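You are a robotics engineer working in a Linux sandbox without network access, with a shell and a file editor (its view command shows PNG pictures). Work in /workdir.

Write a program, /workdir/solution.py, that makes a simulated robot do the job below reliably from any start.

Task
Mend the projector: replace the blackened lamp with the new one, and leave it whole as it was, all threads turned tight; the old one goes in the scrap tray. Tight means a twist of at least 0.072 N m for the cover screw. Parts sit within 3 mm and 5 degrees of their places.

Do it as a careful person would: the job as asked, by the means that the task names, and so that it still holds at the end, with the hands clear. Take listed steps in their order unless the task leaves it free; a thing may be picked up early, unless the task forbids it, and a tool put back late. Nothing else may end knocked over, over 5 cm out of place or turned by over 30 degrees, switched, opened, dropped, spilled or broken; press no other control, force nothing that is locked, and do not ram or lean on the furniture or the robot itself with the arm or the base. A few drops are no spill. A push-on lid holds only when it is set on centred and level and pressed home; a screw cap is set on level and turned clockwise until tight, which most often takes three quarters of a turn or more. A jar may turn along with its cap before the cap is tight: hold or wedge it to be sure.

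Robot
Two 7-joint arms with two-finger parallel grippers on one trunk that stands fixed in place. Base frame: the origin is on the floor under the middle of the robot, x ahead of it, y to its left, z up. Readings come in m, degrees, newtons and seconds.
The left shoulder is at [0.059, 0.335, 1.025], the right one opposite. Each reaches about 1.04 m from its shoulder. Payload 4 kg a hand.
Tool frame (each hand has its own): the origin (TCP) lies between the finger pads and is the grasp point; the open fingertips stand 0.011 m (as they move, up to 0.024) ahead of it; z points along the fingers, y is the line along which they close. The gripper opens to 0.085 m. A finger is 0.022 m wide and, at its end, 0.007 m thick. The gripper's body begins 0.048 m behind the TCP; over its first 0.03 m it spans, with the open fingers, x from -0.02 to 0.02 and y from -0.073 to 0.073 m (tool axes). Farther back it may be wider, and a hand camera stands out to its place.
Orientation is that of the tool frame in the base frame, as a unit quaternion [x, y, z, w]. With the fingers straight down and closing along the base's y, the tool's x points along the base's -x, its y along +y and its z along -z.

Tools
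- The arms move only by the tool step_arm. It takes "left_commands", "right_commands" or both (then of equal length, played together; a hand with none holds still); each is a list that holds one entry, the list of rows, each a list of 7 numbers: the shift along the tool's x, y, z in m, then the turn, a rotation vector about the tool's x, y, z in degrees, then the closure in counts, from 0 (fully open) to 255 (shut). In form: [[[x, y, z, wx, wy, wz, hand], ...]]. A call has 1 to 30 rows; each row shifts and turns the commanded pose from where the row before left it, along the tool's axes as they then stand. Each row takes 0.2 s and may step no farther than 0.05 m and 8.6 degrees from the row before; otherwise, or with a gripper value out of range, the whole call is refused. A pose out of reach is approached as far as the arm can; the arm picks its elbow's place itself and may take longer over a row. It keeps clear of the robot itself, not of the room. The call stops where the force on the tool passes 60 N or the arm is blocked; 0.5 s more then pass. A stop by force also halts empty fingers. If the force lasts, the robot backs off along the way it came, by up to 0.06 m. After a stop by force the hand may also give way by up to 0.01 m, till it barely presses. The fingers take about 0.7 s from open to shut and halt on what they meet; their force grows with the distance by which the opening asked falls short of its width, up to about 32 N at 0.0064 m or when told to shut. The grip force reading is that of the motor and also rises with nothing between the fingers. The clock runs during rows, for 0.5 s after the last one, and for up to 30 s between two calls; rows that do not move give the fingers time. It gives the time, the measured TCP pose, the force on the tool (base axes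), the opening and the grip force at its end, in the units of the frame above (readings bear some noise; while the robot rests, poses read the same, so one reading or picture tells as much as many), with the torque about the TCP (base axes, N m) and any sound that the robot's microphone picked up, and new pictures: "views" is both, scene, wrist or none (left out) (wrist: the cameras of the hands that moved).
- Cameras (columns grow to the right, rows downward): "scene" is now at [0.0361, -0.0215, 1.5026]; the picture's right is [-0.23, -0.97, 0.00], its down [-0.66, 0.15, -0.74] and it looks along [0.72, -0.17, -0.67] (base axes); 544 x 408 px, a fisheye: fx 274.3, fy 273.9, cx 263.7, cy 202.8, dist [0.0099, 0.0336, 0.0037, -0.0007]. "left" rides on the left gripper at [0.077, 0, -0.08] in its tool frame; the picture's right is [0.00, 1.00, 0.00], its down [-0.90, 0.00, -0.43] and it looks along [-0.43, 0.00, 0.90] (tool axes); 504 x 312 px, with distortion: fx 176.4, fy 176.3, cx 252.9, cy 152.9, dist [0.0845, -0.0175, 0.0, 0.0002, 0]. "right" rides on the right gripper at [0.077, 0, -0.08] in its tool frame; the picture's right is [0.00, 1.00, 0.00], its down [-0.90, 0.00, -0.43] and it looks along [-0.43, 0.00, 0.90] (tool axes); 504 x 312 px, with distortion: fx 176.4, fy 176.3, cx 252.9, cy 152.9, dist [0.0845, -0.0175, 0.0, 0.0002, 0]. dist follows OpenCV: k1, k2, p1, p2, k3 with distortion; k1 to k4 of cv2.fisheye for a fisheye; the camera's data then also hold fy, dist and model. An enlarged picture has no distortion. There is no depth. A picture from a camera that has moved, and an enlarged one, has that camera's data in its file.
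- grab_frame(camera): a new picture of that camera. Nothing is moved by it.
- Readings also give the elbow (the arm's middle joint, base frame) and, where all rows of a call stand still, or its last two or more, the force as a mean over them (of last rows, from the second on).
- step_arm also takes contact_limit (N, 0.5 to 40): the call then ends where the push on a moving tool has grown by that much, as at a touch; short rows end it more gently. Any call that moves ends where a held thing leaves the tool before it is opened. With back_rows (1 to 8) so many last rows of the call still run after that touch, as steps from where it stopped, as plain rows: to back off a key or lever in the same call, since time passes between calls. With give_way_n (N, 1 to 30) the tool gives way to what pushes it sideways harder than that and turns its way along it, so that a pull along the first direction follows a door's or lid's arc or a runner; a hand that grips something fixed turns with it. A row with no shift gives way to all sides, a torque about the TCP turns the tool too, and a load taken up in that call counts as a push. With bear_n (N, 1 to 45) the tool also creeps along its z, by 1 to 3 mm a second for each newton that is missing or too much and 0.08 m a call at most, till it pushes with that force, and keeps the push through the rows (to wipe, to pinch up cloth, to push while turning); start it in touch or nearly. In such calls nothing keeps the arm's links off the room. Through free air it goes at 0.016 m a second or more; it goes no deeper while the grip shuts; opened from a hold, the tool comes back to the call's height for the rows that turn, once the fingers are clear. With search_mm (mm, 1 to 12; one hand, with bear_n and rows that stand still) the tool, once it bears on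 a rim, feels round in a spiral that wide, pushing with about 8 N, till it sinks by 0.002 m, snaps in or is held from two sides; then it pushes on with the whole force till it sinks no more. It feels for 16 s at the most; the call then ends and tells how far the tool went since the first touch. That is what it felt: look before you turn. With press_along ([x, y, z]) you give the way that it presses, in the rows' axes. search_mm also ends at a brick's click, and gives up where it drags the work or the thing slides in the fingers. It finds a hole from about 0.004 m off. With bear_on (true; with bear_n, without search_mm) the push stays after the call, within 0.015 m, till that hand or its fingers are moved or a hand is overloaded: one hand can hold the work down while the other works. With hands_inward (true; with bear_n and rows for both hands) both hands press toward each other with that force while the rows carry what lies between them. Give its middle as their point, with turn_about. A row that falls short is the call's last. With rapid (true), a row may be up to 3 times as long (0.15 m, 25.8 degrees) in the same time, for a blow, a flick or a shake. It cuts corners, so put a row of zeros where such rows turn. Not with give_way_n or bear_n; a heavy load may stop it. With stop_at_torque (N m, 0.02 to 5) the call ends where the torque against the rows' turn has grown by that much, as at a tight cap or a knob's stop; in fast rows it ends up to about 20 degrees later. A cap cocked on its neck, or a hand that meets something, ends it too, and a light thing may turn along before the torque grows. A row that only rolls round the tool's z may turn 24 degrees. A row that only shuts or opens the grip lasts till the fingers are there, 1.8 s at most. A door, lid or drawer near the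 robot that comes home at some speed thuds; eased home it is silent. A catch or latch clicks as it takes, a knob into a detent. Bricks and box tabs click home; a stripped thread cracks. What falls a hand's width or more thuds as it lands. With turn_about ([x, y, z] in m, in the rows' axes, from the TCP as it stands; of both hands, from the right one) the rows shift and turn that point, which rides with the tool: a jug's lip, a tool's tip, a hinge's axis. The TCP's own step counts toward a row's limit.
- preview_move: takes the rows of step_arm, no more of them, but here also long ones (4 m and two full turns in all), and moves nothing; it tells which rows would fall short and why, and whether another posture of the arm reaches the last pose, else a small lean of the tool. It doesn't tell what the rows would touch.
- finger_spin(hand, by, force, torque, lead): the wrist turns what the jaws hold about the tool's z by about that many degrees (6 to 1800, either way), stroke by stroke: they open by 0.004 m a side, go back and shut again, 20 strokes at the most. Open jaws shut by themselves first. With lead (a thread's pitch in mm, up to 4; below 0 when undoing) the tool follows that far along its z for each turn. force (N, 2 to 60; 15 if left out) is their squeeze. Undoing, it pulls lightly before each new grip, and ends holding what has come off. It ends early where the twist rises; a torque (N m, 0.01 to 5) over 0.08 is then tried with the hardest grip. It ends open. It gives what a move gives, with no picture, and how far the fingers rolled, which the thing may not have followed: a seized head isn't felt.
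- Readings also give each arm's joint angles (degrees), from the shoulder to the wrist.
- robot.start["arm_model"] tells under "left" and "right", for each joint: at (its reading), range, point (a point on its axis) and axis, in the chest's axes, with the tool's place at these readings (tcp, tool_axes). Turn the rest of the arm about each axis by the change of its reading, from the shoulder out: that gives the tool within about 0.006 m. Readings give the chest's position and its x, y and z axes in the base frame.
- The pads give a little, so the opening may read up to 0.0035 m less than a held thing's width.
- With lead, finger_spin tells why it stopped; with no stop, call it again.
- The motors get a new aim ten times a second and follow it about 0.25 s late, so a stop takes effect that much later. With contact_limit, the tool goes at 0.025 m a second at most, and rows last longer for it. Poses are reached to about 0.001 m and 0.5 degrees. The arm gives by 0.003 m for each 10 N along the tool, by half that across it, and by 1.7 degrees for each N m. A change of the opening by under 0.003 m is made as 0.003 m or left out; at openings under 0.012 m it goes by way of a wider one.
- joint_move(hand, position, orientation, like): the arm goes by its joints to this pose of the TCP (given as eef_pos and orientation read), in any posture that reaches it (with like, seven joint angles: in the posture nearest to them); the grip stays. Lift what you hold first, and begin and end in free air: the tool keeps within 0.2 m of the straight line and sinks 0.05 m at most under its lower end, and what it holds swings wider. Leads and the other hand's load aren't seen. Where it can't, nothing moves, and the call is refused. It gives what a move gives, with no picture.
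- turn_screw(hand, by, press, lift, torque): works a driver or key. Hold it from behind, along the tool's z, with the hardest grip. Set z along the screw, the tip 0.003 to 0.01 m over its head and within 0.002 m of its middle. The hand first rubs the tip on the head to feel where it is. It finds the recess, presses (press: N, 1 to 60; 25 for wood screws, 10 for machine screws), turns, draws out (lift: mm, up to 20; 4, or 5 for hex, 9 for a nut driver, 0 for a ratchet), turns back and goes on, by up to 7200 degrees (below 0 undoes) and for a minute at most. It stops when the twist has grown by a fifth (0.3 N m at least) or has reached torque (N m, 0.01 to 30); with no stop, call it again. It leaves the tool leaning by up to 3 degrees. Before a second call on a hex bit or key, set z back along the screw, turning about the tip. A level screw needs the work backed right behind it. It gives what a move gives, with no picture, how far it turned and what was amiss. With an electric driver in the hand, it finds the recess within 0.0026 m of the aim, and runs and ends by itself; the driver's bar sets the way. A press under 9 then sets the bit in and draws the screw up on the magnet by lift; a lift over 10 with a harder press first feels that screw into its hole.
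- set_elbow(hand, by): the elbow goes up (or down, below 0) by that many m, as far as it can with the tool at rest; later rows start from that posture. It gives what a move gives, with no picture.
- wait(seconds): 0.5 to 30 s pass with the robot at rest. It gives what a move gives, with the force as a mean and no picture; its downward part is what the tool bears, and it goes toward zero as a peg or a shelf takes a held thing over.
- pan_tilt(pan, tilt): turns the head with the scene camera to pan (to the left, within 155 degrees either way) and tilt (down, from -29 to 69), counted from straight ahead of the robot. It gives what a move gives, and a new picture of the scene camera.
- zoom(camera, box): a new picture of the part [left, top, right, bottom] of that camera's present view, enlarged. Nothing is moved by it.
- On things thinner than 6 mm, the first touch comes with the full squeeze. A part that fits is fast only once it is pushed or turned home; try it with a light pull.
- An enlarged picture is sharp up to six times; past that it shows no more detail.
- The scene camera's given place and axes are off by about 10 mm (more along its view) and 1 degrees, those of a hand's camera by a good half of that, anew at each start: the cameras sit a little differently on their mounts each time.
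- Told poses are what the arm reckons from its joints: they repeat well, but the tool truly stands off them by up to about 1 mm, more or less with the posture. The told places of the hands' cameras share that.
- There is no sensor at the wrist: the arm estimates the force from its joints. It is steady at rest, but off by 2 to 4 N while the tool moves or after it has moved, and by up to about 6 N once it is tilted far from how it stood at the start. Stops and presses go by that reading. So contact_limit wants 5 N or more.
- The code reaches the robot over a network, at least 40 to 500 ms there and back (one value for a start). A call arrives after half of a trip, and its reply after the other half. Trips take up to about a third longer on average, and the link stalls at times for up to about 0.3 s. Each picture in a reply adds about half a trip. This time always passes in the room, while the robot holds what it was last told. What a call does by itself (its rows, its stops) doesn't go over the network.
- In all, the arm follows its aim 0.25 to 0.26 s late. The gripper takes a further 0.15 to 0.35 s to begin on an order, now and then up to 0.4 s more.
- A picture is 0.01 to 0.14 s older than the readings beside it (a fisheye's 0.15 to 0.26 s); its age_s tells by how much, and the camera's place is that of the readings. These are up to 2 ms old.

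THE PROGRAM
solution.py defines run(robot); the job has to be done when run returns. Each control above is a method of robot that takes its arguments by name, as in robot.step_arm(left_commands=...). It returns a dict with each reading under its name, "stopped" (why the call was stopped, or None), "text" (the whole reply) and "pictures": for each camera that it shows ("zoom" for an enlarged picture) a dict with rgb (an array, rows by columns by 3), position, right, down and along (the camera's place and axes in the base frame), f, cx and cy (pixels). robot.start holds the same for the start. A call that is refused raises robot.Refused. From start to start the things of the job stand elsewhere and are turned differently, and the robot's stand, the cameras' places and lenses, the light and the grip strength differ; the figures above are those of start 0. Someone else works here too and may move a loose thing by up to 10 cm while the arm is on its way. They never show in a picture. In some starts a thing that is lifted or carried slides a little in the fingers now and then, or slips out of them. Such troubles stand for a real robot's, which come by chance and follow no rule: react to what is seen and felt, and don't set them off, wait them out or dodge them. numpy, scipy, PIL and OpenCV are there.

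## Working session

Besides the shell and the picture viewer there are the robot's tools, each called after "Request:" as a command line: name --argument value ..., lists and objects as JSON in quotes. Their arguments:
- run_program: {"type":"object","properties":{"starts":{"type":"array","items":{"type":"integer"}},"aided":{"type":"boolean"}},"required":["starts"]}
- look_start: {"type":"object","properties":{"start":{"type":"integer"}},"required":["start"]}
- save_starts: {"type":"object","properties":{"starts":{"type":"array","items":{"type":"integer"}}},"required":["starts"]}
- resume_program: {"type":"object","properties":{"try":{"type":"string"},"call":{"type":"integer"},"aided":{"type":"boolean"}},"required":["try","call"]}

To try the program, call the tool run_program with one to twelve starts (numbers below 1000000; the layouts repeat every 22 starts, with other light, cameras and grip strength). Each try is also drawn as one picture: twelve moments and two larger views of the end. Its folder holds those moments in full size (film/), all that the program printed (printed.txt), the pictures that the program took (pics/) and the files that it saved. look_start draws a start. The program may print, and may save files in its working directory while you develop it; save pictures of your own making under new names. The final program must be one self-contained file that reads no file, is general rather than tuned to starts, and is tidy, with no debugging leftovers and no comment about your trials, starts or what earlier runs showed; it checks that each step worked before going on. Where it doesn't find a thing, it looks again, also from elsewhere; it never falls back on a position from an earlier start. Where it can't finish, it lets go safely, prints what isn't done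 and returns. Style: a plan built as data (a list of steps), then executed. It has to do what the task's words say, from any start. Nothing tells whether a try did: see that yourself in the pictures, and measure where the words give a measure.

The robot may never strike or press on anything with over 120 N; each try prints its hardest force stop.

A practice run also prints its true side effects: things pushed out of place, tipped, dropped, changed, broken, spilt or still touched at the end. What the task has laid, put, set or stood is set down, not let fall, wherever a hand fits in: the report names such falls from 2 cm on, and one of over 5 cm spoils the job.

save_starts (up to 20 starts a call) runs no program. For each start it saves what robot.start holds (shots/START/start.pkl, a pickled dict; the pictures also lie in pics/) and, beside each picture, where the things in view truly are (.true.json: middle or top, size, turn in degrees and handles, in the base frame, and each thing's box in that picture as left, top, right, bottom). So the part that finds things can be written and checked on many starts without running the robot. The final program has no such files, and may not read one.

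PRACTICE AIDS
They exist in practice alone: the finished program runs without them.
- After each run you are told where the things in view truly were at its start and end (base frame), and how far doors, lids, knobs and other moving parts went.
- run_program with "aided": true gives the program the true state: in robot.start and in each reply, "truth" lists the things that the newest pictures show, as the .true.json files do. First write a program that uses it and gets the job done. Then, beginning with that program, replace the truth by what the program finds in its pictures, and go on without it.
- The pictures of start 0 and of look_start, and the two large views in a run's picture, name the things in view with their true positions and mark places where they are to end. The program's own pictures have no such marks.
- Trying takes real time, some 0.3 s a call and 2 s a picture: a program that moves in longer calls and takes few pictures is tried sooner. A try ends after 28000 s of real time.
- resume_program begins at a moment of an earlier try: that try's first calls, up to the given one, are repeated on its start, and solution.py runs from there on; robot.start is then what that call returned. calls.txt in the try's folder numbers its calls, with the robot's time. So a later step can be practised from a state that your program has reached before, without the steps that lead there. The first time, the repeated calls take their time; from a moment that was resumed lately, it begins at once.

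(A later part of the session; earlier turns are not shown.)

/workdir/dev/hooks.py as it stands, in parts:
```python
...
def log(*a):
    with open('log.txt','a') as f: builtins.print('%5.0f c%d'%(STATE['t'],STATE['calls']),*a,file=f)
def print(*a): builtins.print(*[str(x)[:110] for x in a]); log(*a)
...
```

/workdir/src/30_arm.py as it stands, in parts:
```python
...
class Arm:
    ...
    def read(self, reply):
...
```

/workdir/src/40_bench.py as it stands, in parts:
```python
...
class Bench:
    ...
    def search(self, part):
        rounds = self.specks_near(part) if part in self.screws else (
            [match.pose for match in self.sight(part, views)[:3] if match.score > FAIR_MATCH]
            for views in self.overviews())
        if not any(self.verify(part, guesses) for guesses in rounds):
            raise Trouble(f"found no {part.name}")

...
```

```bash
cd /workdir; python3 - <<'EOF'
import glob,re
for f in sorted(glob.glob('runs/063_start*/log.txt'))+sorted(glob.glob('runs/053_start*/log.txt')):
    L=open(f).read().split('\n'); out=[]; last={}; pend={}; step=None
    for i,l in enumerate(L):
        if 'STEP' in l: step=l.split()[3]
        m=re.search(r'swing (\w+) (\d) radial (\S+) gate (\d) merit (\S+) entry (\S+) start (\S+) angle (\S+) w (\S+) tilt (\d+)',l)
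        if m:
            zs=[re.search(r'\[\S+ \S+ (\S+)\] F',x).group(1) for x in L[i:i+25] if ("'contact_limit': 5}" in x or 'bear_n' in x)][:3]
            pend[m[2]]=(m[1][0],m[4],m[8],m[10],[round((float(z)-float(zs[0]))*1000,1) for z in zs[1:]])
        m=re.search(r'slots (\d) .*true \[(\S+?)\]',l)
        if m:
            t=float(m[2])
            if m[1] in pend and m[1] in last:
                p=pend.pop(m[1]); way=1 if float(p[2])>0 else -1
                out.append('%s%s g%s a%s t%s %s→%d'%(p[0],m[1],p[1],p[2],p[3],p[4],(way*(t-last[m[1]])+15)%90-15))
            last[m[1]]=t
    print(f[5:-8],' | '.join(out).replace("'",''))
EOF
```

```text
063_start0 r0 g2 a55 t69 [-0.1, -1.1]→35 | r1 g2 a55 t69 [-0.1, -1.1]→35 | r0 g2 a-55 t68 [-1.6, -2.5]→42 | r1 g2 a-54 t70 [-0.7, -0.7]→41
063_start1 
063_start10 
063_start11 r0 g2 a53 t80 [-1.9, -2.8]→37 | r1 g2 a52 t80 [0.1, -0.6]→31
063_start2 l0 g2 a55 t64 [-0.1, -0.2]→0 | l1 g2 a55 t63 [0.0, -0.9]→26 | l0 g2 a63 t63 [-0.1, -1.1]→24 | l0 g2 a-55 t63 [0.0, -0.4]→2 | l1 g2 a-55 t63 [-0.8, -1.0]→52 | l0 g2 a-65 t64 [-0.1, -1.2]→40
063_start3 r0 g2 a55 t80 []→-1 | r0 g2 a55 t80 [-1.1, -1.7]→36 | r1 g2 a55 t81 [-0.1, -3.7]→1 | r1 g2 a65 t79 [-1.5, -1.9]→27
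063_start4 r0 g2 a55 t63 [-0.1, -1.1]→38 | r1 g2 a55 t63 [-0.1, -1.2]→37 | r0 g2 a-55 t69 [0.0, 0.1]→50 | r1 g2 a-55 t68 [0.1, 0.1]→51
063_start5 r0 g2 a55 t79 [-0.3, -1.0]→35 | r1 g0 a55 t80 [-0.4, -1.7]→0 | r1 g2 a65 t79 [-1.4, -2.2]→34
063_start6 r0 g2 a55 t80 [0.1, -0.9]→30 | r1 g2 a55 t77 [-0.2, -0.9]→29
063_start7 r0 g2 a55 t75 [-0.2, -1.5]→35 | r1 g2 a55 t75 [-0.1, -1.6]→32
063_start8 r0 g2 a55 t63 [-0.1, -1.6]→36 | r1 g2 a55 t66 [0.1, -1.5]→36 | r0 g2 a-55 t63 [-0.1, 0.5]→47 | r1 g2 a-55 t61 [-0.7, -0.9]→0 | r1 g2 a-65 t69 [-0.1, -3.2]→0 | r1 g2 a-55 t69 [-0.1, -0.7]→0
063_start9 l0 g2 a55 t58 [0.0, -0.8]→35 | l1 g2 a55 t58 [-0.1, -0.8]→37 | l0 g2 a-55 t64 [-0.3, -0.8]→41 | l1 g2 a-55 t63 [-0.1, -1.1]→42
053_start1 l0 g2 a55 t58 [0.0, -1.1]→34 | l1 g0 a55 t58 [0.0, -1.2]→33
053_start10 l0 g2 a53 t64 [-0.1, -1.2]→32 | l1 g0 a46 t64 [0.0, -1.4]→26
053_start12 r0 g2 a55 t64 [0.0, -1.0]→36 | r1 g2 a55 t64 [-0.1, -1.0]→35
053_start13 l0 g2 a53 t69 [0.0, -1.3]→33 | l1 g2 a55 t68 [-0.1, -1.3]→34
053_start16 l0 g0 a55 t69 [-0.2, -0.9]→33 | l1 g1 a55 t69 [-0.1, -1.0]→28 | l0 g2 a-55 t75 [-2.3, -3.9]→43 | l1 g0 a-55 t75 [-1.5, -1.7]→45
053_start17 r0 g2 a55 t69 [-0.1, -1.4]→38 | r1 g2 a55 t69 [-0.1, -2.0]→0 | r1 g2 a65 t69 [0.0, -2.8]→0 | r1 g2 a55 t69 [-2.3, -3.8]→38
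053_start18 l0 g2 a54 t64 [-2.0, -2.5]→28 | l1 g2 a55 t61 [0.0, -0.8]→28
053_start19 r0 g2 a55 t63 [0.0, -0.9]→36 | r1 g2 a55 t56 [0.0, -1.2]→32
053_start2 l0 g2 a55 t63 [-0.5, -1.8]→35 | l1 g2 a55 t65 [-0.1, -0.9]→39 | l0 g2 a-55 t64 [-2.6, -3.1]→43 | l1 g2 a-55 t65 [-1.0, -0.7]→44
053_start20 r0 g2 a55 t63 [-0.4, -1.2]→37 | r1 g2 a55 t65 [-0.3, -1.3]→36 | r0 g2 a-55 t64 [-1.0, -1.4]→42 | r1 g2 a-55 t64 [-0.3, -1.2]→41
053_start21 r0 g2 a47 t80 [-2.1, -3.6]→26 | r1 g2 a47 t79 [0.0, -0.6]→0 | r1 g2 a60 t79 [-1.8, -3.5]→29
053_start6 r0 g2 a55 t79 [-0.1, -1.1]→32 | r1 g2 a55 t78 [-1.4, -2.2]→29
```

```bash
cd /workdir; wc -l src/*; cat src/00_head* ; cat src/10_parts*
```

```text
   115 src/00_head.py
   266 src/10_parts.py
   247 src/20_vision.py
   368 src/30_arm.py
   483 src/40_bench.py
   509 src/50_job.py
    61 src/60_plan.py
  2049 total
"""Replace the projector's blackened lamp with the new one.

The head camera finds the parts and the hand cameras measure them, both by matching known outlines.  The stubby
screwdriver breaks the cover screws loose and gives them their last, tight turn; the fingers spin them out and in.
While the cover is off, the screws stand in the two hollow pegs on the board.

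Lengths are in metres and angles in degrees.  A pose is a 4 x 4 matrix, in the base frame unless said otherwise.
"""
from collections import namedtuple
from functools import lru_cache
from itertools import product, takewhile

import cv2
import numpy as np
from scipy.linalg import block_diag
from scipy.ndimage import map_coordinates
from scipy.spatial import ConvexHull
from scipy.spatial.transform import Rotation


class Trouble(Exception):
    """A step did not work."""


# ---------------------------------------------------------------------------------------------------- geometry

X, Y, Z = np.eye(3)
MM = 0.001


def frame(position=(0, 0, 0), axes=np.eye(3)):
    pose = np.eye(4)
    pose[:3, :3], pose[:3, 3] = axes, position
    return pose


def turn(vector):
    """The pose that turns by a rotation vector."""
    return frame(axes=Rotation.from_rotvec(vector, degrees=True).as_matrix())


def turn_of(pose):
    return Rotation.from_matrix(pose[:3, :3]).as_rotvec(degrees=True)


def turned_about(pose, point, vector):
    return frame(point) @ turn(vector) @ frame(-np.asarray(point)) @ pose


def shifted(pose, by):
    return frame(by) @ pose


def at_least(pose, height):
    return shifted(pose, max(height - pose[2, 3], 0) * Z)


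def inverse(pose):
    return np.linalg.inv(pose)


def apply(pose, points):
    return np.asarray(points) @ pose[:3, :3].T + pose[:3, 3]


def unit(vector):
    return vector / (np.linalg.norm(vector, axis=-1, keepdims=True) + 1e-12)


def distance(a, b):
    return float(np.linalg.norm(np.subtract(a, b)))


def level_distance(a, b):
    return np.linalg.norm(np.subtract(a, b)[..., :2], axis=-1)


def angle_between(a, b):
    return np.degrees(np.arccos(np.clip(np.sum(unit(a) * unit(b), axis=-1), -1, 1)))


def swing_between(a, b):
    """The least rotation vector that takes direction a to direction b."""
    return unit(np.cross(a, b)) * angle_between(a, b)


def bearing(vector):
    return np.degrees(np.arctan2(vector[1], vector[0]))


def wrapped(angle, period=360):
    return (angle + period / 2) % period - period / 2


def pointing(heading, tilt=0, roll=0):
    """A hand that points down, leans by tilt towards heading and is rolled; unrolled, its camera trails."""
    return frame(axes=Rotation.from_euler("ZYZ", [heading, 180 - tilt, roll], degrees=True).as_matrix())


def gap_between(a, b):
    """How far apart two boxes are at least; each is given by its eight corners."""
    sides_a, sides_b = unit(a[[1, 2, 4]] - a[0]), unit(b[[1, 2, 4]] - b[0])
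    axes = np.vstack([sides_a, sides_b, unit(np.cross(sides_a[:, None], sides_b).reshape(9, 3))])
    a, b = a @ axes.T, b @ axes.T
    return np.maximum(a.min(axis=0) - b.max(axis=0), b.min(axis=0) - a.max(axis=0)).max()


def freedom(shifts, turns, axes=np.eye(3)):
    """How far a pose may be off: in millimetres along each axis, and in degrees about it."""
    return block_diag(axes * shifts * MM, axes * np.radians(turns))


def is_near(pose, other, within, degrees):
    error = inverse(pose) @ other
    return np.linalg.norm(error[:3, 3]) < within and np.linalg.norm(turn_of(error)) < degrees


# ---------------------------------------------------------------------------------------------------- the parts

# A tint is a mix of red, green and blue that is higher on a shape than round it.
DARK, LIGHT = (-.33, -.33, -.33), (.33, .33, .33)
RED, AMBER, BLUE, STEEL = (.8, -1, 0), (.4, 0, -.9), (-1, -.4, 1.2), (1.3, 0, -1)
ANY, HIDES = None, ()  # any edge will do; the shape only hides others
FOREIGN = "foreign"  # any hue that differs from the surface round about


class Shape:
    """A convex body or patch, or a single edge with the tint on its right.  Its points are given in millimetres."""

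    def __init__(self, points, tint):
        self.points, self.tint = MM * np.array(points, float), tint
        self.box = np.array(list(product(*zip(self.points.min(axis=0), self.points.max(axis=0)))))
        self.solid = np.linalg.matrix_rank(self.points - self.points[0], 1e-6) == 3
        if self.solid:
            self.faces = np.unique(ConvexHull(self.points).equations.round(7), axis=0) + [0, 0, 0, 0.1 * MM]

    def hides(self, eye, points):
        if not self.solid:
            return np.zeros(len(points), bool)
        start, end = self.faces @ np.append(eye, 1), points @ self.faces[:, :3].T + self.faces[:, 3]
        crossing = start / (start - end + 1e-15)
        enters = np.where(start > 0, np.where(end < 0, crossing, 1), 0).max(axis=1)
        return enters < np.where((start <= 0) & (end > 0), crossing, 1).min(axis=1)


def in_sight(eye, points, in_the_way):
    """Which of the points can be seen past the (shapes, pose) pairs."""
    seen = np.ones(len(points), bool)
    for shapes, pose in in_the_way:
        back = inverse(pose)
        local_eye, local_points = apply(back, eye), apply(back, points)
        for shape in shapes:
            seen &= ~shape.hides(local_eye, local_points)
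    return seen


def lathe(profile, tint, at=(0, 0), squareness=2):
    """A body round the z axis, from (height, radius) pairs."""
    angles = np.linspace(0, 2 * np.pi, 32, endpoint=False)
    ring = np.stack([np.cos(angles), np.sin(angles)], axis=1)
    ring = ring / np.linalg.norm(ring, squareness, axis=1, keepdims=True)
    return Shape([(*(at + radius * way), height) for height, radius in profile for way in ring], tint)


def block(xs, ys, zs, tint=HIDES):
    return Shape(list(product(xs, ys, zs)), tint)


def mirrored(tint, *edges):
    """The edges, and their images on the other side of y = 0."""
    return [Shape(ends, tint) for a, b in edges for ends in ([a, b], np.multiply([b, a], [1, -1, 1]))]


def middle_of(shapes):
    corners = np.vstack([shape.box for shape in shapes])
    return (corners.min(axis=0) + corners.max(axis=0)) / 2


def radius_of(shapes):
    return np.linalg.norm(np.vstack([shape.points for shape in shapes]) - middle_of(shapes), axis=1).max()


# The open fingers as their own camera sees them, in the tool frame.
FINGER_RIMS = mirrored(
    DARK, [(9.56, -49.3, 9.38), (9.56, -43.7, 9.38)], [(6, -42.5, 11), (-5, -42.5, 11)],
    [(-10.91, -42.5, 3), (-10.91, -42.5, -24)], [(-10.91, -43.5, -26.25), (-10.91, -46, -26.25)],
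    [(7, -55.77, -22), (7, -55.77, -11)], [(7, -68.44, -33.77), (7, -62.34, -31.56)])
FINGER_SEAMS = mirrored(
    DARK, [(10.91, -43.95, -23), (10.91, -43.95, 4)], [(10.91, -48.9, -26.36), (10.91, -45.1, -26.36)],
    [(10.91, -49.05, -8), (10.91, -49.05, -24)])

# The projector and all that sits in it share one frame: on the deck, under the middle of the lamp; the lens is to -x.
DECK_HEIGHT, COVER_TOP = 0.0672, 0.0763
POSTS = [(36.5, 15), (-36.5, -15)]
GATE = block((-73, -66), (-52, 52), (-5, 73))
PROJECTOR = [
    block((-136, 58), (-58, 58), (-57, -5), BLUE), block((-132, -73), (-30, 30), (-5, 59), BLUE), GATE,
    block((-179, -132), (-19, 19), (15, 53), DARK), lathe([(0, 15.1), (12.9, 15.1)], HIDES),
    *[lathe([(0, 4.5), (72, 4.5)], HIDES, at) for at in POSTS]]
DECK = [
    block((-45.4, 45.4), (-23, 23), [0], STEEL), lathe([(12.9, 15.1)], ANY), lathe([(12.9, 8.4)], DARK),
    *[lathe([(72, 4.5)], ANY, at) for at in POSTS], *[shape for shape in PROJECTOR if shape.tint is HIDES]]
COVER = [
    block((-49.9, 49.9), (-27, 27), (-4.7, 76.3), ANY),
    *[block((x - 1.48, x + 1.48), (-16.9, 16.9), [76.3], DARK) for x in 7.755 * np.arange(-2.5, 3)],
    *[block((-33.6, 33.6), [y], (z - 1.6, z + 1.6), DARK) for y in (-27, 27) for z in 42.2 + 8 * np.arange(-2, 3)]]
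SHIELD = [lathe([(0, 19.5), (17.5, 19.5)], DARK), lathe([(17.5, 19.5), (44.6, 19.5)], ANY),
          lathe([(44.6, 19.5), (65.7, 19.5), (66, 18.3)], DARK)]
LAMP_ENDS = [lathe([(0, 6.2), (0.6, 7.75), (16.1, 7.75)], AMBER),
             lathe([(48.9, 12.35), (52.7, 12.35), (55.5, 9.2), (57, 3)], ANY)]
BULB = [(16.1, 9.7), (19.1, 12.35), (48.9, 12.35)]
QUADRANTS = list(product((-1, 1), (-1, 1)))
TRAY = [Shape([(sx * x, sy * y, z) for x, y in ((70, 45), (65, 50)) for sx, sy in QUADRANTS for z in (0, 25)], RED)]
LEAFLET = [block((-150, 150), (-210, 210), (-5, 0), LIGHT)]

# The two hollow pegs for the screws, from between their tops, and the rest of the board that they stand on.
PEG_SPOTS = [(-22.6, 0), (22.6, 0)]
PEGS = [lathe([(-12, 8.15), (0, 8.15)], ANY, at) for at in PEG_SPOTS]
PEG_TOPS = [lathe([(0, 8.15)], ANY, at) for at in PEG_SPOTS]
PEG_HOLES = [lathe([(0, 2.9)], DARK, at) for at in PEG_SPOTS]
BOARD_CORNER = [Shape([(63, 45, -12), end], ANY) for end in ((-45, 45, -12), (63, -30, -12))]
BOARD = [block((-207, 63), (-215, 45), [-12], ANY),
         *[lathe([(-12, 13.8), (0, 13.8)], ANY, (x, 0)) for x in (-159.5, -90)],
         *[lathe([(0, 8.9)], DARK, (x, 0)) for x in (-159.5, -90)]]

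# The screwdriver, from its tip along z.
DRIVER = [
    lathe([(0, 1), (1.5, 2.2), (3.4, 2.9), (15.4, 2.9)], DARK), lathe([(15.4, 2.8), (42.5, 2.8)], HIDES),
    lathe([(42.5, 7), (43.8, 12.3), (45.5, 13.7), (54, 12.6)], RED, squareness=2.4),
    lathe([(54, 12.6), (63.3, 16.7), (77.9, 17.4), (88.9, 16.3)], DARK, squareness=2.4),
    lathe([(88.9, 16.3), (90, 14.6), (92.9, 8.8), (95.4, 1)], RED, squareness=2.4)]

# A cover screw, from under its head: the whole of it, the head's bevelled top and the four lands between its slots.
HEAD_HEIGHT, SHANK_LENGTH, THREAD_LENGTH = 0.0035, 0.007, 0.0028
SCREW = [lathe([(0, 4.5), (2.85, 4.5), (3.5, 3.7)], ANY), lathe([(-7, 1.5), (-6.5, 2), (0, 2)], ANY)]
HEAD_TOP = [lathe([(3.5, 3.7)], ANY), lathe([(2.85, 4.5), (3.5, 3.7)], ANY)]
LAND = [(.65, .65), (2.75, .65), (2.4, 1.5), (2, 2), (1.5, 2.4), (.65, 2.75)]
CROSS = [Shape([(sx * x, sy * y, 3.5) for x, y in LAND], ANY) for sx, sy in QUADRANTS]
MOUTH = [lathe([(0, 2.85)], ANY)]  # of a hole for it
# Its flanks mirror what it rests on: all that shows of a fallen one is what faces up.
SCREW_TOP = [lathe([(3.2, 4.2)], FOREIGN), lathe([(3.5, 3.7)], ANY), lathe([(3.5, 2.75)], ANY)]
SCREW_UNDERSIDE = [lathe([(0, 4.5)], FOREIGN), lathe([(-7, 1.5), (-6.5, 2), (0, 2)], ANY)]
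SCREW_SIDE = mirrored(
    FOREIGN, [(-2, 0, -5.8), (-1.4, 1, -5.9)], [(-0.7, 1.85, -5.3), (-0.7, 1.75, -1.9)], [(2.2, 2, 4.2), (3.3, 0, 4.2)],
    [(-3.9, 2.4, 0), (-3, 3.4, 0.2)], [(-2.6, 3.8, 1.1), (-2.6, 3.9, 3.6)]) + mirrored(
    LIGHT, [(-4.5, 0, 0), (-3.9, 2.25, 0)], [(-4.5, 0, 2.7), (-3.9, 2.25, 2.7)], [(-3.1, 2, 4.1), (-3.7, 0, 4.1)])

# How a thing can rest: its pose over the table, and the turns about the vertical that make it look different.
Stance = namedtuple("Stance", "pose turns")
ALL_ROUND, HALF_ROUND, EVERY_WAY = range(0, 360, 15), range(-90, 90, 10), range(0, 360, 30)

# How it is gripped: its width, the fingers' opening beforehand and the least gap that they need, the height on its
# axis where the pads go and the fingertips' least distance from what it rests on; for when it is not upright, the
# directions of the hand's camera from its axis and the hand's leans, best first; and the last stretch of the way
# down, on which the fingers are meant to touch.
Hold = namedtuple("Hold", "width opening least_gap height floor_gap headings leans touch", defaults=[0])
UPRIGHT_LEANS = (0, 5, -5, 10, -10, 15, -15, 20, -20, 25, -25)
PINCH_LEANS = (20, 25, 30, 15, 35, 40)
LYING_LEANS = (45, 40, 50, 35, 30, 25, 20, 10, 0)
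BY_BULB = Hold(0.0247, 0.0407, 0.003, 0.036, 0.003, (180, 0), LYING_LEANS)
BY_BASE = Hold(0.0155, 0.0235, -0.008, 0.006, 0.003, (0,), (50, 45))
BY_SLEEVE = Hold(0.039, 0.055, 0.003, 0.056, 0.003, (180, 0), LYING_LEANS)
BY_SIDES = Hold(0.054, 0.07, 0.003, 0.054, 0.003, (), ())
BY_HANDLE = Hold(0.035, 0.051, 0.003, 0.0735, 0.007, (180,), (25, 20, 30, 15, 10, 5))
BY_HANDLE_ANYHOW = BY_HANDLE._replace(headings=(180, 0), leans=(0, 10, 20, 30, 40))
BY_HEAD = Hold(0.009, 0.0135, 0.002, 0.0015, 0, (180, 0), (0, 15, 30, 45), 0.007)

FROM_ABOVE = 0.155, (0, 15, 30)  # a camera's distance and its slants
FAIR_MATCH, LIKELY_MATCH, CLEAR_MATCH, SURE_MATCH = 0.45, 0.53, 0.6, 0.75


def resting(height, turns, pitch=0):
    return Stance(frame(height * Z) @ turn(pitch * Y), turns)


def yaw_of(pose):
    return bearing(pose[:3, 1]) - 90


def is_upright(pose):
    return pose[2, 2] > 0.95


class Part:
    def __init__(self, name, shapes, stances, *holds):
        self.name, self.shapes, self.stances, self.holds = name, shapes, stances, holds
        self.middle, self.radius = middle_of(shapes), radius_of(shapes)
        self.pose = None  # while it is not known, or the part is in a hand
        self.origin = None  # where it was last picked up
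        self.lost_at = None  # where the hand was when it last let go
        self.give = 4 if self.radius > 0.1 else 1.5  # millimetres that a match may raise or lower it
        self.least_match, self.clarity = CLEAR_MATCH, 0  # the score that it needs to be believed, and the last one
        self.outlook = self.radius + 0.22, (30, 45, 15)  # from how far it is best looked at, and at what slants

    @property
    def centre(self):
        return apply(self.pose, self.middle)

    def places(self, spots, stance, yaws):
        """Its poses when it rests in that stance with its middle over one of the spots."""
        centred = shifted(stance.pose, -apply(stance.pose, self.middle) * [1, 1, 0])
        return [frame(spot) @ turn(yaw * Z) @ centred for spot in spots for yaw in yaws]

    def poses_at(self, spot):
        """The ways in which it can look when it rests on a spot of the table."""
        return [pose for stance in self.stances for pose in self.places([spot], stance, stance.turns)]

    def is_round(self, pose):
        return abs(pose[2, 2]) > 0.95 and len(self.stances[0].turns) == 1

    def slack(self, pose):
        """How far a match may shift and turn it while it rests."""
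        return freedom((10, 10, self.give), (0, 0, 0 if self.is_round(pose) else 5))

    def boxes(self, pose):
        return [apply(pose, shape.box) for shape in self.shapes if shape.solid]

    def share_in_sight(self, pose, eye, in_the_way):
        return in_sight(eye, np.vstack(self.boxes(pose)), in_the_way).mean()

    def grip_in(self, hand, pose):
        """Its pose in the frame of a hand that takes it.  What is round counts as turned like the hand."""
        return inverse(hand) @ pose @ turn(self.is_round(pose) * yaw_of(inverse(pose) @ hand) * Z)

    def grasps(self, pose, hold):
        """The poses of a hand that holds the part where it rests, each with a cost."""
        if is_upright(pose):
            headings, leans = yaw_of(pose) + np.array(ALL_ROUND if self.is_round(pose) else (0, 180)), UPRIGHT_LEANS
        else:
            headings, leans = bearing(pose[:3, 2]) + np.array(hold.headings), hold.leans
        floor = min(apply(pose, shape.points)[:, 2].min() for shape in self.shapes) + hold.floor_gap
        for (rank, lean), heading in product(enumerate(leans), headings):
            hand = pointing(heading, lean, 180)
            along = hand[:3, 2]
            tips = apply(pose, hold.height * Z) + PAD_DEPTH * along
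            tips += along * max(floor + FINGER_HALF * abs(hand[2, 0]) - tips[2], 0) / along[2]
            yield 0.4 * rank, shifted(hand, tips - fingertips_ahead(hold.width) * along)


class Socket:
    """A hole in a thing; the head of a loose screw in it stands so much over its mouth."""

    def __init__(self, thing, mouth, rise):
        self.thing, self.rise, self.offset = thing, rise, frame(mouth)
        self.places = [frame(mouth + rise * Z) @ turn(yaw * Z) for yaw in ALL_ROUND]

    @property
    def mouth(self):
        return self.thing.pose @ self.offset


class Screw(Part):
    ON_ITS_TIP, ON_ITS_HEAD = resting(SHANK_LENGTH, [0]), resting(HEAD_HEIGHT, [0], 180)
    ON_ITS_SIDE, TOPPLING = resting(0.0042, ALL_ROUND, 68), resting(0.012, ALL_ROUND, 105)
    LEANING_IN_A_HOLE = resting(0.0027, ALL_ROUND, 37)

    def __init__(self, hole, peg):
        super().__init__("cover screw", SCREW, [self.ON_ITS_HEAD, self.ON_ITS_SIDE], BY_HEAD)
        self.give, self.least_match, self.outlook = 0, LIKELY_MATCH, FROM_ABOVE
        self.hole, self.peg = hole, peg
        self.socket = hole  # which of the two it is in, if any
        self.slots = None  # their bearing in the projector's frame, when last seen
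        self.driven = 0  # how far the driver has turned it since the fingers last did
        self.seated = None  # how far its head is felt over the cover when it is screwed in

    def grasps(self, pose, hold):
        """The head goes between the lowest corners of the fingers, which touch what it rests on."""
        head, rise = apply(pose, hold.height * Z), self.socket.rise if self.socket else 0
        floor = apply(pose, self.shapes[0].points)[:, 2].min() - rise
        if self.is_round(pose):
            headings, rolls = ALL_ROUND, [0]
        else:
            headings, rolls = bearing(pose[:3, 2]) + np.array(hold.headings), (0, 6, -6, 12, -12)
        leans = PINCH_LEANS if is_upright(pose) else hold.leans
        for (rank, lean), heading, roll in product(enumerate(leans), headings, rolls):
            hand = turn(roll * pose[:3, 2]) @ pointing(heading, lean, 180)
            height = head[2] - floor - 0.012 * abs(hand[2, 1])
            inward = min(height / max(2 * hand[2, 0], 0.01), 0.0025)
            depth = (inward * hand[2, 0] - height) / hand[2, 2]
            pinched = apply(hand, [inward - FINGER_HALF, 0, fingertips_ahead(hold.width) - depth])
            yield 0.4 * rank + 0.1 * abs(roll), shifted(hand, head - pinched)
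```

```bash
cd /workdir; cat src/30_arm*
```

```text
# --------------------------------------------------------------------------------------------------- the robot

UPPER_ARM, FOREARM, WRIST_TO_TCP, LONGEST_REACH = 0.4207, 0.3144, 0.3095, 0.727
EASY_JOINTS = (-22, 19, -17, 84, 6, 78, 149)
CAMERA_MOUNT = frame((0.077, 0, -0.08)) @ turn(-25.5 * Y) @ turn(90 * Z)
FULL_OPENING, OPENING_PER_COUNT = 0.0853, 0.0003345
PAD_DEPTH, FINGER_HALF = 0.012, 0.011  # from the middle of a pad to its tip, and to its side
HOVER = 0.085  # a grip begins and ends this far over its place
HAND = [block((-20, 20), (-73, 73), (-110, -48)), block((-48, 48), (-48, 48), (-310, -78)),
        block((48, 96), (-16, 16), (-110, -72)), block((48, 72), (-50, 50), (-200, -145))]

Posture = namedtuple("Posture", "reach lean bend twist")


def fingertips_ahead(opening):
    """How far the fingertips stand ahead of the TCP: they swing forward as they close."""
    return np.sqrt(0.05715 ** 2 - (opening / 2 - 0.0062) ** 2) - 0.0331


@lru_cache
def fingers(opening):
    inner, tip = opening / 2 / MM, fingertips_ahead(opening) / MM
    return [shape for side in (-1, 1) for shape in (
        block((-11, 11), (side * inner, side * (inner + 8)), (tip - 21, tip)),
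        block((-11, 11), (side * inner, side * (inner + 14)), (tip - 39, tip - 21)),
        block((-15, 15), (side * inner, side * (inner + 28)), (-48, tip - 39)))]


def roll_between(start, goal):
    swung = turn(swing_between(start[:3, 2], goal[:3, 2])) @ start
    return turn_of(inverse(swung) @ goal)[2]


def line(start, goal, step, full_turns=0):
    """Poses along the straight way to the goal; the hand rolls the shortest way, and so many full turns more."""
    swing, roll = swing_between(start[:3, 2], goal[:3, 2]), roll_between(start, goal) + 360 * full_turns
    way = goal[:3, 3] - start[:3, 3]
    count = 1 + int(max(np.linalg.norm(way) / step, np.hypot(np.linalg.norm(swing), roll) / 8))
    return [shifted(turned_about(start, start[:3, 3], share * swing), share * way) @ turn(share * roll * Z)
            for share in np.arange(1, count + 1) / count]


def arc(start, point, angle, step):
    """Poses along a turn about the vertical through a point."""
    count = 1 + int(abs(angle) / step)
    return [turned_about(start, point, angle * share * Z) for share in np.arange(1, count + 1) / count]


class Head:
    """The camera that overlooks the table."""

    def __init__(self, robot):
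        self.robot, self.lens, self.mount = robot, robot.start["pictures"]["scene"], np.eye(4)

    def face(self, point):
        way = point - self.lens["position"]
        reply = self.robot.pan_tilt(pan=float(bearing(way)), tilt=float(min(angle_between(way, Z) - 90, 69)))
        self.lens = reply["pictures"]["scene"]

    def look(self, point, radius):
        """An enlarged picture of what lies within radius of the point."""
        way = (point - self.lens["position"]) @ told_axes(self.lens)
        pixel = [self.lens["cx"], self.lens["cy"]] + self.lens["f"] * np.radians(angle_between(way, Z)) * unit(way[:2])
        half = np.clip(self.lens["f"] * np.arctan(radius / np.linalg.norm(way)), 45, 200)
        pixel = np.clip(pixel, half, np.array(self.lens["rgb"].shape[1::-1]) - half)
        box = [round(edge) for edge in (*(pixel - half), *(pixel + half))]
        picture = self.robot.zoom(camera="scene", box=box)["pictures"]["zoom"]
        return View(picture, frame(picture["position"], told_axes(picture)), self.mount)

    def overview(self, centre):
        self.face(centre)
        across = unit(np.cross(Z, centre - self.lens["position"]))
        return [self.look(centre + shift * across, 0.35) for shift in (0, 0.33, -0.33)] + [self.look(centre, 0.9)]

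    def calibrate(self, shapes, pose):
        """Find how the camera really sits, from where it sees a thing whose pose is known."""
        middle, slack = apply(pose, middle_of(shapes)), freedom((10, 10, 10), (1, 1, 1))
        self.face(middle)
        view = self.look(middle, 0.2)
        match = slide(view, shapes, pose, 0.06, 2, view.axes[:, 2])
        match = fit([view], shapes, match.pose, slack, (12, 8, 6, 4, 3, 2), view.eye)
        if match.score > 0.5:
            self.mount = inverse(view.hand) @ pose @ inverse(match.pose) @ view.camera


class Chain:
    """An arm's joints.  The robot follows a path with the least turning of them, so their course can be foreseen."""

    def __init__(self, start, name):
        model = start["arm_model"][name]
        self.chest = frame(start["chest position"], np.transpose(start["chest axes"]))
        self.tool = frame(model["tcp"], Rotation.from_matrix(np.transpose(model["tool_axes"])).as_matrix())
        self.at, self.stops, self.points, self.axes = (np.array(model[key]) for key in ("at", "range", "point", "axis"))

    def forward(self, joints):
        """The tool's pose, and a point and the direction of each joint's axis."""
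        pose, points, axes = self.chest, [], []
        for angle, point, axis in zip(joints - self.at, self.points, unit(self.axes)):
            points.append(apply(pose, point))
            axes.append(pose[:3, :3] @ axis)
            pose = pose @ frame(point) @ turn(angle * axis) @ frame(-point)
        return pose @ self.tool, np.array(points), np.array(axes)

    def pose(self, joints):
        return self.forward(joints)[0]

    def course(self, joints, poses, margin):
        """The joints at each of the poses, as far as they keep that margin from their stops and need not leap."""
        found = []
        for goal in poses:
            last = joints
            for _ in range(3):
                pose, points, axes = self.forward(joints)
                levers = np.hstack([np.cross(axes, pose[:3, 3] - points), axes]).T
                error = [*(goal - pose)[:3, 3], *np.radians(turn_of(goal @ inverse(pose)))]
                joints = joints + np.degrees(np.linalg.pinv(levers) @ error)
            room = np.minimum(joints - self.stops[:, 0], self.stops[:, 1] - joints).min()
            if room < margin or abs(joints - last).max() > 25 or np.linalg.norm(error) > MM:
                break
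            found.append(joints)
        return found


class Arm:
    def __init__(self, robot, name, side):
        self.robot, self.name, self.side = robot, name, side
        self.chain = Chain(robot.start, name)
        self.shoulder = np.array([0.059, 0.335 * side, 1.025])
        self.lens, self.mount = robot.start["pictures"][name], CAMERA_MOUNT
        self.closure = 0
        self.held = self.hold = self.grip = None  # the part in the fingers, its hold, and its pose in the tool frame
        self.stuck = False
        self.read(robot.start)

    def read(self, reply):
        axes = Rotation.from_quat(reply[self.name + "_orientation"]).as_matrix()
        self.pose = frame(reply[self.name + "_eef_pos"], axes)
        self.opening = reply[self.name + "_gripper_width"]
        self.lift = reply[self.name + "_contact_force"][2]
        self.joints = np.array(reply[self.name + "_joint angles"])
        self.twist = -self.side * self.joints[6]
        if self.held and self.opening < max(self.hold.width - 0.008, 0.003):
            raise Trouble(f"the {self.give_up().name} slipped out of the fingers")

    def give_up(self):
        part, self.held = self.held, None
        part.lost_at = apply(self.pose @ self.grip, part.middle)
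        return part

    # What it can reach.

    def bearing_to(self, point):
        return bearing(point - self.shoulder)

    def posture(self, pose):
        """With the elbow up: the wrist's distance from the shoulder, the upper arm's lean and the wrist's angles."""
        span = pose[:3, 3] - WRIST_TO_TCP * pose[:3, 2] - self.shoulder
        reach = np.linalg.norm(span)
        along = (FOREARM ** 2 - UPPER_ARM ** 2 + reach ** 2) / (2 * reach)
        up = unit(Z - span * span[2] / reach ** 2)
        forearm = along * span / reach - np.sqrt(max(FOREARM ** 2 - along ** 2, 0)) * up
        hinge = np.cross(forearm, pose[:3, 2]) @ pose[:3, :3]
        return Posture(reach, angle_between(span, Z) - angle_between(span, span - forearm),
                       angle_between(forearm, pose[:3, 2]), np.degrees(np.arctan2(hinge[0], -hinge[1])))

    def strain(self, pose):
        """How near the pose is to the arm's limits: 0 is at ease, and infinity is beyond them."""
        reach, lean, bend, twist = self.posture(pose)
        shares = [(reach - 0.67) / (LONGEST_REACH - 0.67), (0.4 - reach) / 0.1, (22 - lean) / 14, (bend - 100) / 12,
                  (40 - bend) / 25, (abs(twist) - 110) / 50]
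        return np.inf if max(shares) > 1 else float(np.sum(np.maximum(shares, 0) ** 2))

    def is_tangled(self):
        """Whether the arm got stuck, or its shoulder or wrist has bent over to the other side."""
        return self.stuck or min(self.joints[1], self.joints[5]) < 0

    def joint_move(self, pose, like):
        """Go to the pose by the joints, and tell whether the robot found a way."""
        try:
            self.read(self.robot.joint_move(hand=self.name, position=pose[:3, 3].tolist(), like=like.tolist(),
                                            orientation=Rotation.from_matrix(pose[:3, :3]).as_quat().tolist()))
        except self.robot.Refused:
            return False
        return True

    def turn_joints(self, joints):
        """Rise, then turn all joints together to these angles: at one go, or else in short stages."""
        joints, goal = np.array(joints), self.chain.pose(joints)
        if self.pose[2, 3] < goal[2, 3] - 0.02:
            self.play(self.rows(line(self.pose, self.drawn_in(at_least(self.pose, goal[2, 3])), 0.02)))
        if not self.joint_move(goal, joints):
            for stages_left in range(8, 0, -1):
                like = self.joints + (joints - self.joints) / stages_left
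                pose = at_least(self.chain.pose(like), goal[2, 3])
                if not self.joint_move(pose, like):
                    self.play(self.rows(line(self.pose, pose, 0.01)) + self.still())
        self.stuck = abs(self.joints - joints).max() > 25
        if self.stuck:
            raise Trouble(f"the {self.name} arm cannot change its posture")

    def raise_elbow(self):
        """Over many moves the elbow wanders off to the side, and the joints come near their ends."""
        if abs(self.joints[2]) > 40:
            self.read(self.robot.set_elbow(hand=self.name, by=0.3))

    def drawn_in(self, pose):
        """The pose, brought towards the shoulder as far as is needed to reach it."""
        inward = unit((self.shoulder - pose[:3, 3]) * [1, 1, 0])
        for _ in range(100):
            if self.posture(pose).reach < LONGEST_REACH:
                break
            pose = shifted(pose, 3 * MM * inward)
        return pose

    # Moving.

    def rows(self, poses):
        rows, last = [], self.pose
        for pose in poses:
            change = inverse(last) @ pose
            shift, spin = change[:3, 3].round(4), turn_of(change).round(1)
            rows.append([*shift.tolist(), *spin.tolist(), self.closure])
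            last = last @ frame(shift) @ turn(spin)
        return rows

    def still(self):
        return [[0] * 6 + [self.closure]]

    def play(self, rows, **options):
        """Run the rows, and tell whether the arm was stopped on the way."""
        for first in range(0, len(rows), 30):
            reply = self.robot.step_arm(**{self.name + "_commands": [rows[first:first + 30]]}, **options)
            self.read(reply)
            if reply["stopped"]:
                return True
        return False

    def is_at(self, goal, within, degrees):
        return is_near(self.pose, goal, within, degrees)

    def move(self, goal, full_turns=0):
        self.play(self.rows(line(self.pose, goal, 0.035, full_turns)) + self.still())
        if not self.is_at(goal, 0.006, 2):
            self.play(self.rows(line(self.pose, goal, 0.02)) + self.still())
        if not self.is_at(goal, 0.02, 6):
            self.stuck = True
            raise Trouble(f"the {self.name} arm did not get where it should")

    def settle(self, goal):
        """Take out what is left of the error at the end of a move."""
        for _ in range(4):
            if self.is_at(goal, 0.4 * MM, 0.3):
                return
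            self.play(self.rows(line(self.pose, goal, 0.01)) + self.still(), contact_limit=12)

    def roll_to(self, pose, way):
        """Roll the hand that way about its own axis, till it is turned like the pose."""
        angle = way * ((way * roll_between(self.pose, pose) + 10) % 360 - 10)
        count = 1 + int(abs(angle) / 23)
        self.play([[0, 0, 0, 0, 0, round(angle / count, 2), self.closure]] * count)

    def feel_to(self, goal, step=0.005, limit=10):
        """Go slowly towards the goal, and tell whether something was touched."""
        return self.play(self.rows(line(self.pose, goal, step)), contact_limit=limit)

    def touch_down(self, depth, limit=6):
        return self.feel_to(shifted(self.pose, -depth * Z), MM, limit)

    def pressing(self, force):
        """The options for a call that presses down with so much more than the force that is read now."""
        return {"bear_n": float(max(self.lift + force, 1)), "press_along": (-Z @ self.pose[:3, :3]).tolist()}

    def travel(self, goal, height):
        """Go up to the height, across and down, turning the wrist the way round that its stops allow."""
        def above(pose):
            return self.drawn_in(at_least(pose, height))

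        def full_turns():
            return round((self.twist - self.posture(above(goal)).twist - roll_between(self.pose, goal)) / 360)

        if full_turns() or not self.is_at(goal, 0.03, 20):
            if self.pose[2, 3] < height - 0.01:
                self.move(above(self.pose))
            self.move(above(goal), full_turns())
        if not self.is_at(goal, 0.003, 1):
            self.move(goal)

    def open_to(self, opening):
        closure = int(np.clip((FULL_OPENING - opening) / OPENING_PER_COUNT, 0, 255))
        if closure != self.closure:
            self.closure = closure
            self.play(self.still())

    def release(self, hold):
        """Open the fingers a little, and draw them off upwards before they spread."""
        start = self.pose
        self.open_to(hold.width + 0.016)
        self.feel_to(shifted(start, 0.04 * Z))
        self.move(self.drawn_in(shifted(start, HOVER * Z)))
        self.open_to(FULL_OPENING)

    # Seeing.

    def picture(self, left=0, top=0, width=504):
        box = [round(left), round(top), round(left + width), min(round(top + width * 312 / 504), 312)]
        picture = self.robot.zoom(camera=self.name, box=box)["pictures"]["zoom"]
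        view = View(picture, frame(self.pose[:3, 3], told_axes(picture) @ CAMERA_MOUNT[:3, :3].T), self.mount)
        view.in_the_way = [(fingers(round(self.opening, 3)), view.hand)]
        return view

    def overview(self):
        return [self.picture(left, top, 300) for top, left in product((0, 126), (0, 204))] + [self.picture()]

    def look(self, point, radius):
        """An enlarged picture of what lies within radius of the point."""
        x, y, depth = apply(inverse(self.pose @ self.mount), point)
        depth = max(depth, 0.02)
        offset, (k1, k2) = complex(x, y) / depth, self.lens["dist"][:2]
        square = min(abs(offset), 1.5) ** 2
        offset *= 1 + k1 * square + k2 * square ** 2
        pixel = complex(self.lens["cx"], self.lens["cy"]) + self.lens["f"] * offset
        height = np.clip(2.2 * self.lens["f"] * radius / depth, 52, 312)
        width = height * 504 / 312
        return self.picture(np.clip(pixel.real - width / 2, 0, 504 - width),
                            np.clip(pixel.imag - height / 2, 0, 312 - height), width)

    def calibrate(self):
        """Find how the camera really sits on the hand, from where it sees the open fingers.  Tells if that worked."""
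        self.open_to(FULL_OPENING)
        whole, *close = self.picture(), self.picture(20, 150, 252), self.picture(232, 150, 252)
        for view in [whole, *close]:
            view.in_the_way = []
        hand, along, slack = whole.hand, whole.axes[:, 2], freedom((4, 4, 4), (0.5, 0.5, 0.5))
        match = best(slide(whole, FINGER_RIMS, shifted(hand, depth * along), 0.014, 2, along)
                     for depth in np.linspace(-0.016, 0.016, 9))
        match = fit([whole], FINGER_RIMS, match.pose, slack, (8, 5, 3), whole.eye)
        match = fit(close, FINGER_RIMS + FINGER_SEAMS, match.pose, slack, pivot=whole.eye)
        if match.score > 0.7:
            self.mount = inverse(match.pose) @ whole.camera
        return match.score > 0.7

    def check_grip(self):
        """Measure how the part sits in the fingers: it may have slid down, or swung unless it hangs straight."""
        part = self.held
        view = self.look(apply(self.pose @ self.grip, part.middle), part.radius + 0.01)
        pose, hinge = view.hand @ self.grip, view.hand[:3, 1]
        pads = apply(view.hand, (fingertips_ahead(self.opening) - PAD_DEPTH) * Z)
        may_swing = not part.is_round(part.origin)
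        slack = freedom((2, 1, 2), (0.3, 3 * may_swing, 2), view.hand[:3, :3])
        guesses = [shifted(turned_about(pose, pads, swing * hinge), MM * (across * np.cross(hinge, Z) - drop * Z))
                   for swing in (range(-32, 33, 4) if may_swing else [0])
                   for across, drop in product((-3, 0, 3), range(-12, 28, 3))]
        rough = sorted(guesses, key=lambda guess: -score(view, part.shapes, guess))
        matches = [fit([view], part.shapes, guess, slack, (10, 6, 4, 3, 2, 1.5)) for guess in [pose] + rough[:4]]
        match = max(matches, key=lambda m: m.score - 8 * distance(apply(m.pose @ inverse(pose), pads), pads))
        if match.score > 0.5:
            self.grip = inverse(view.hand) @ match.pose

    def height_over(self, place):
        return apply(self.pose @ self.grip - place, self.held.middle)[2]

    def holds_over(self, place, height):
        """Whether the held part is more than that over the place, and has not just slid down in the fingers."""
        if self.height_over(place) > height:
            self.check_grip()
        return self.height_over(place) > height
```

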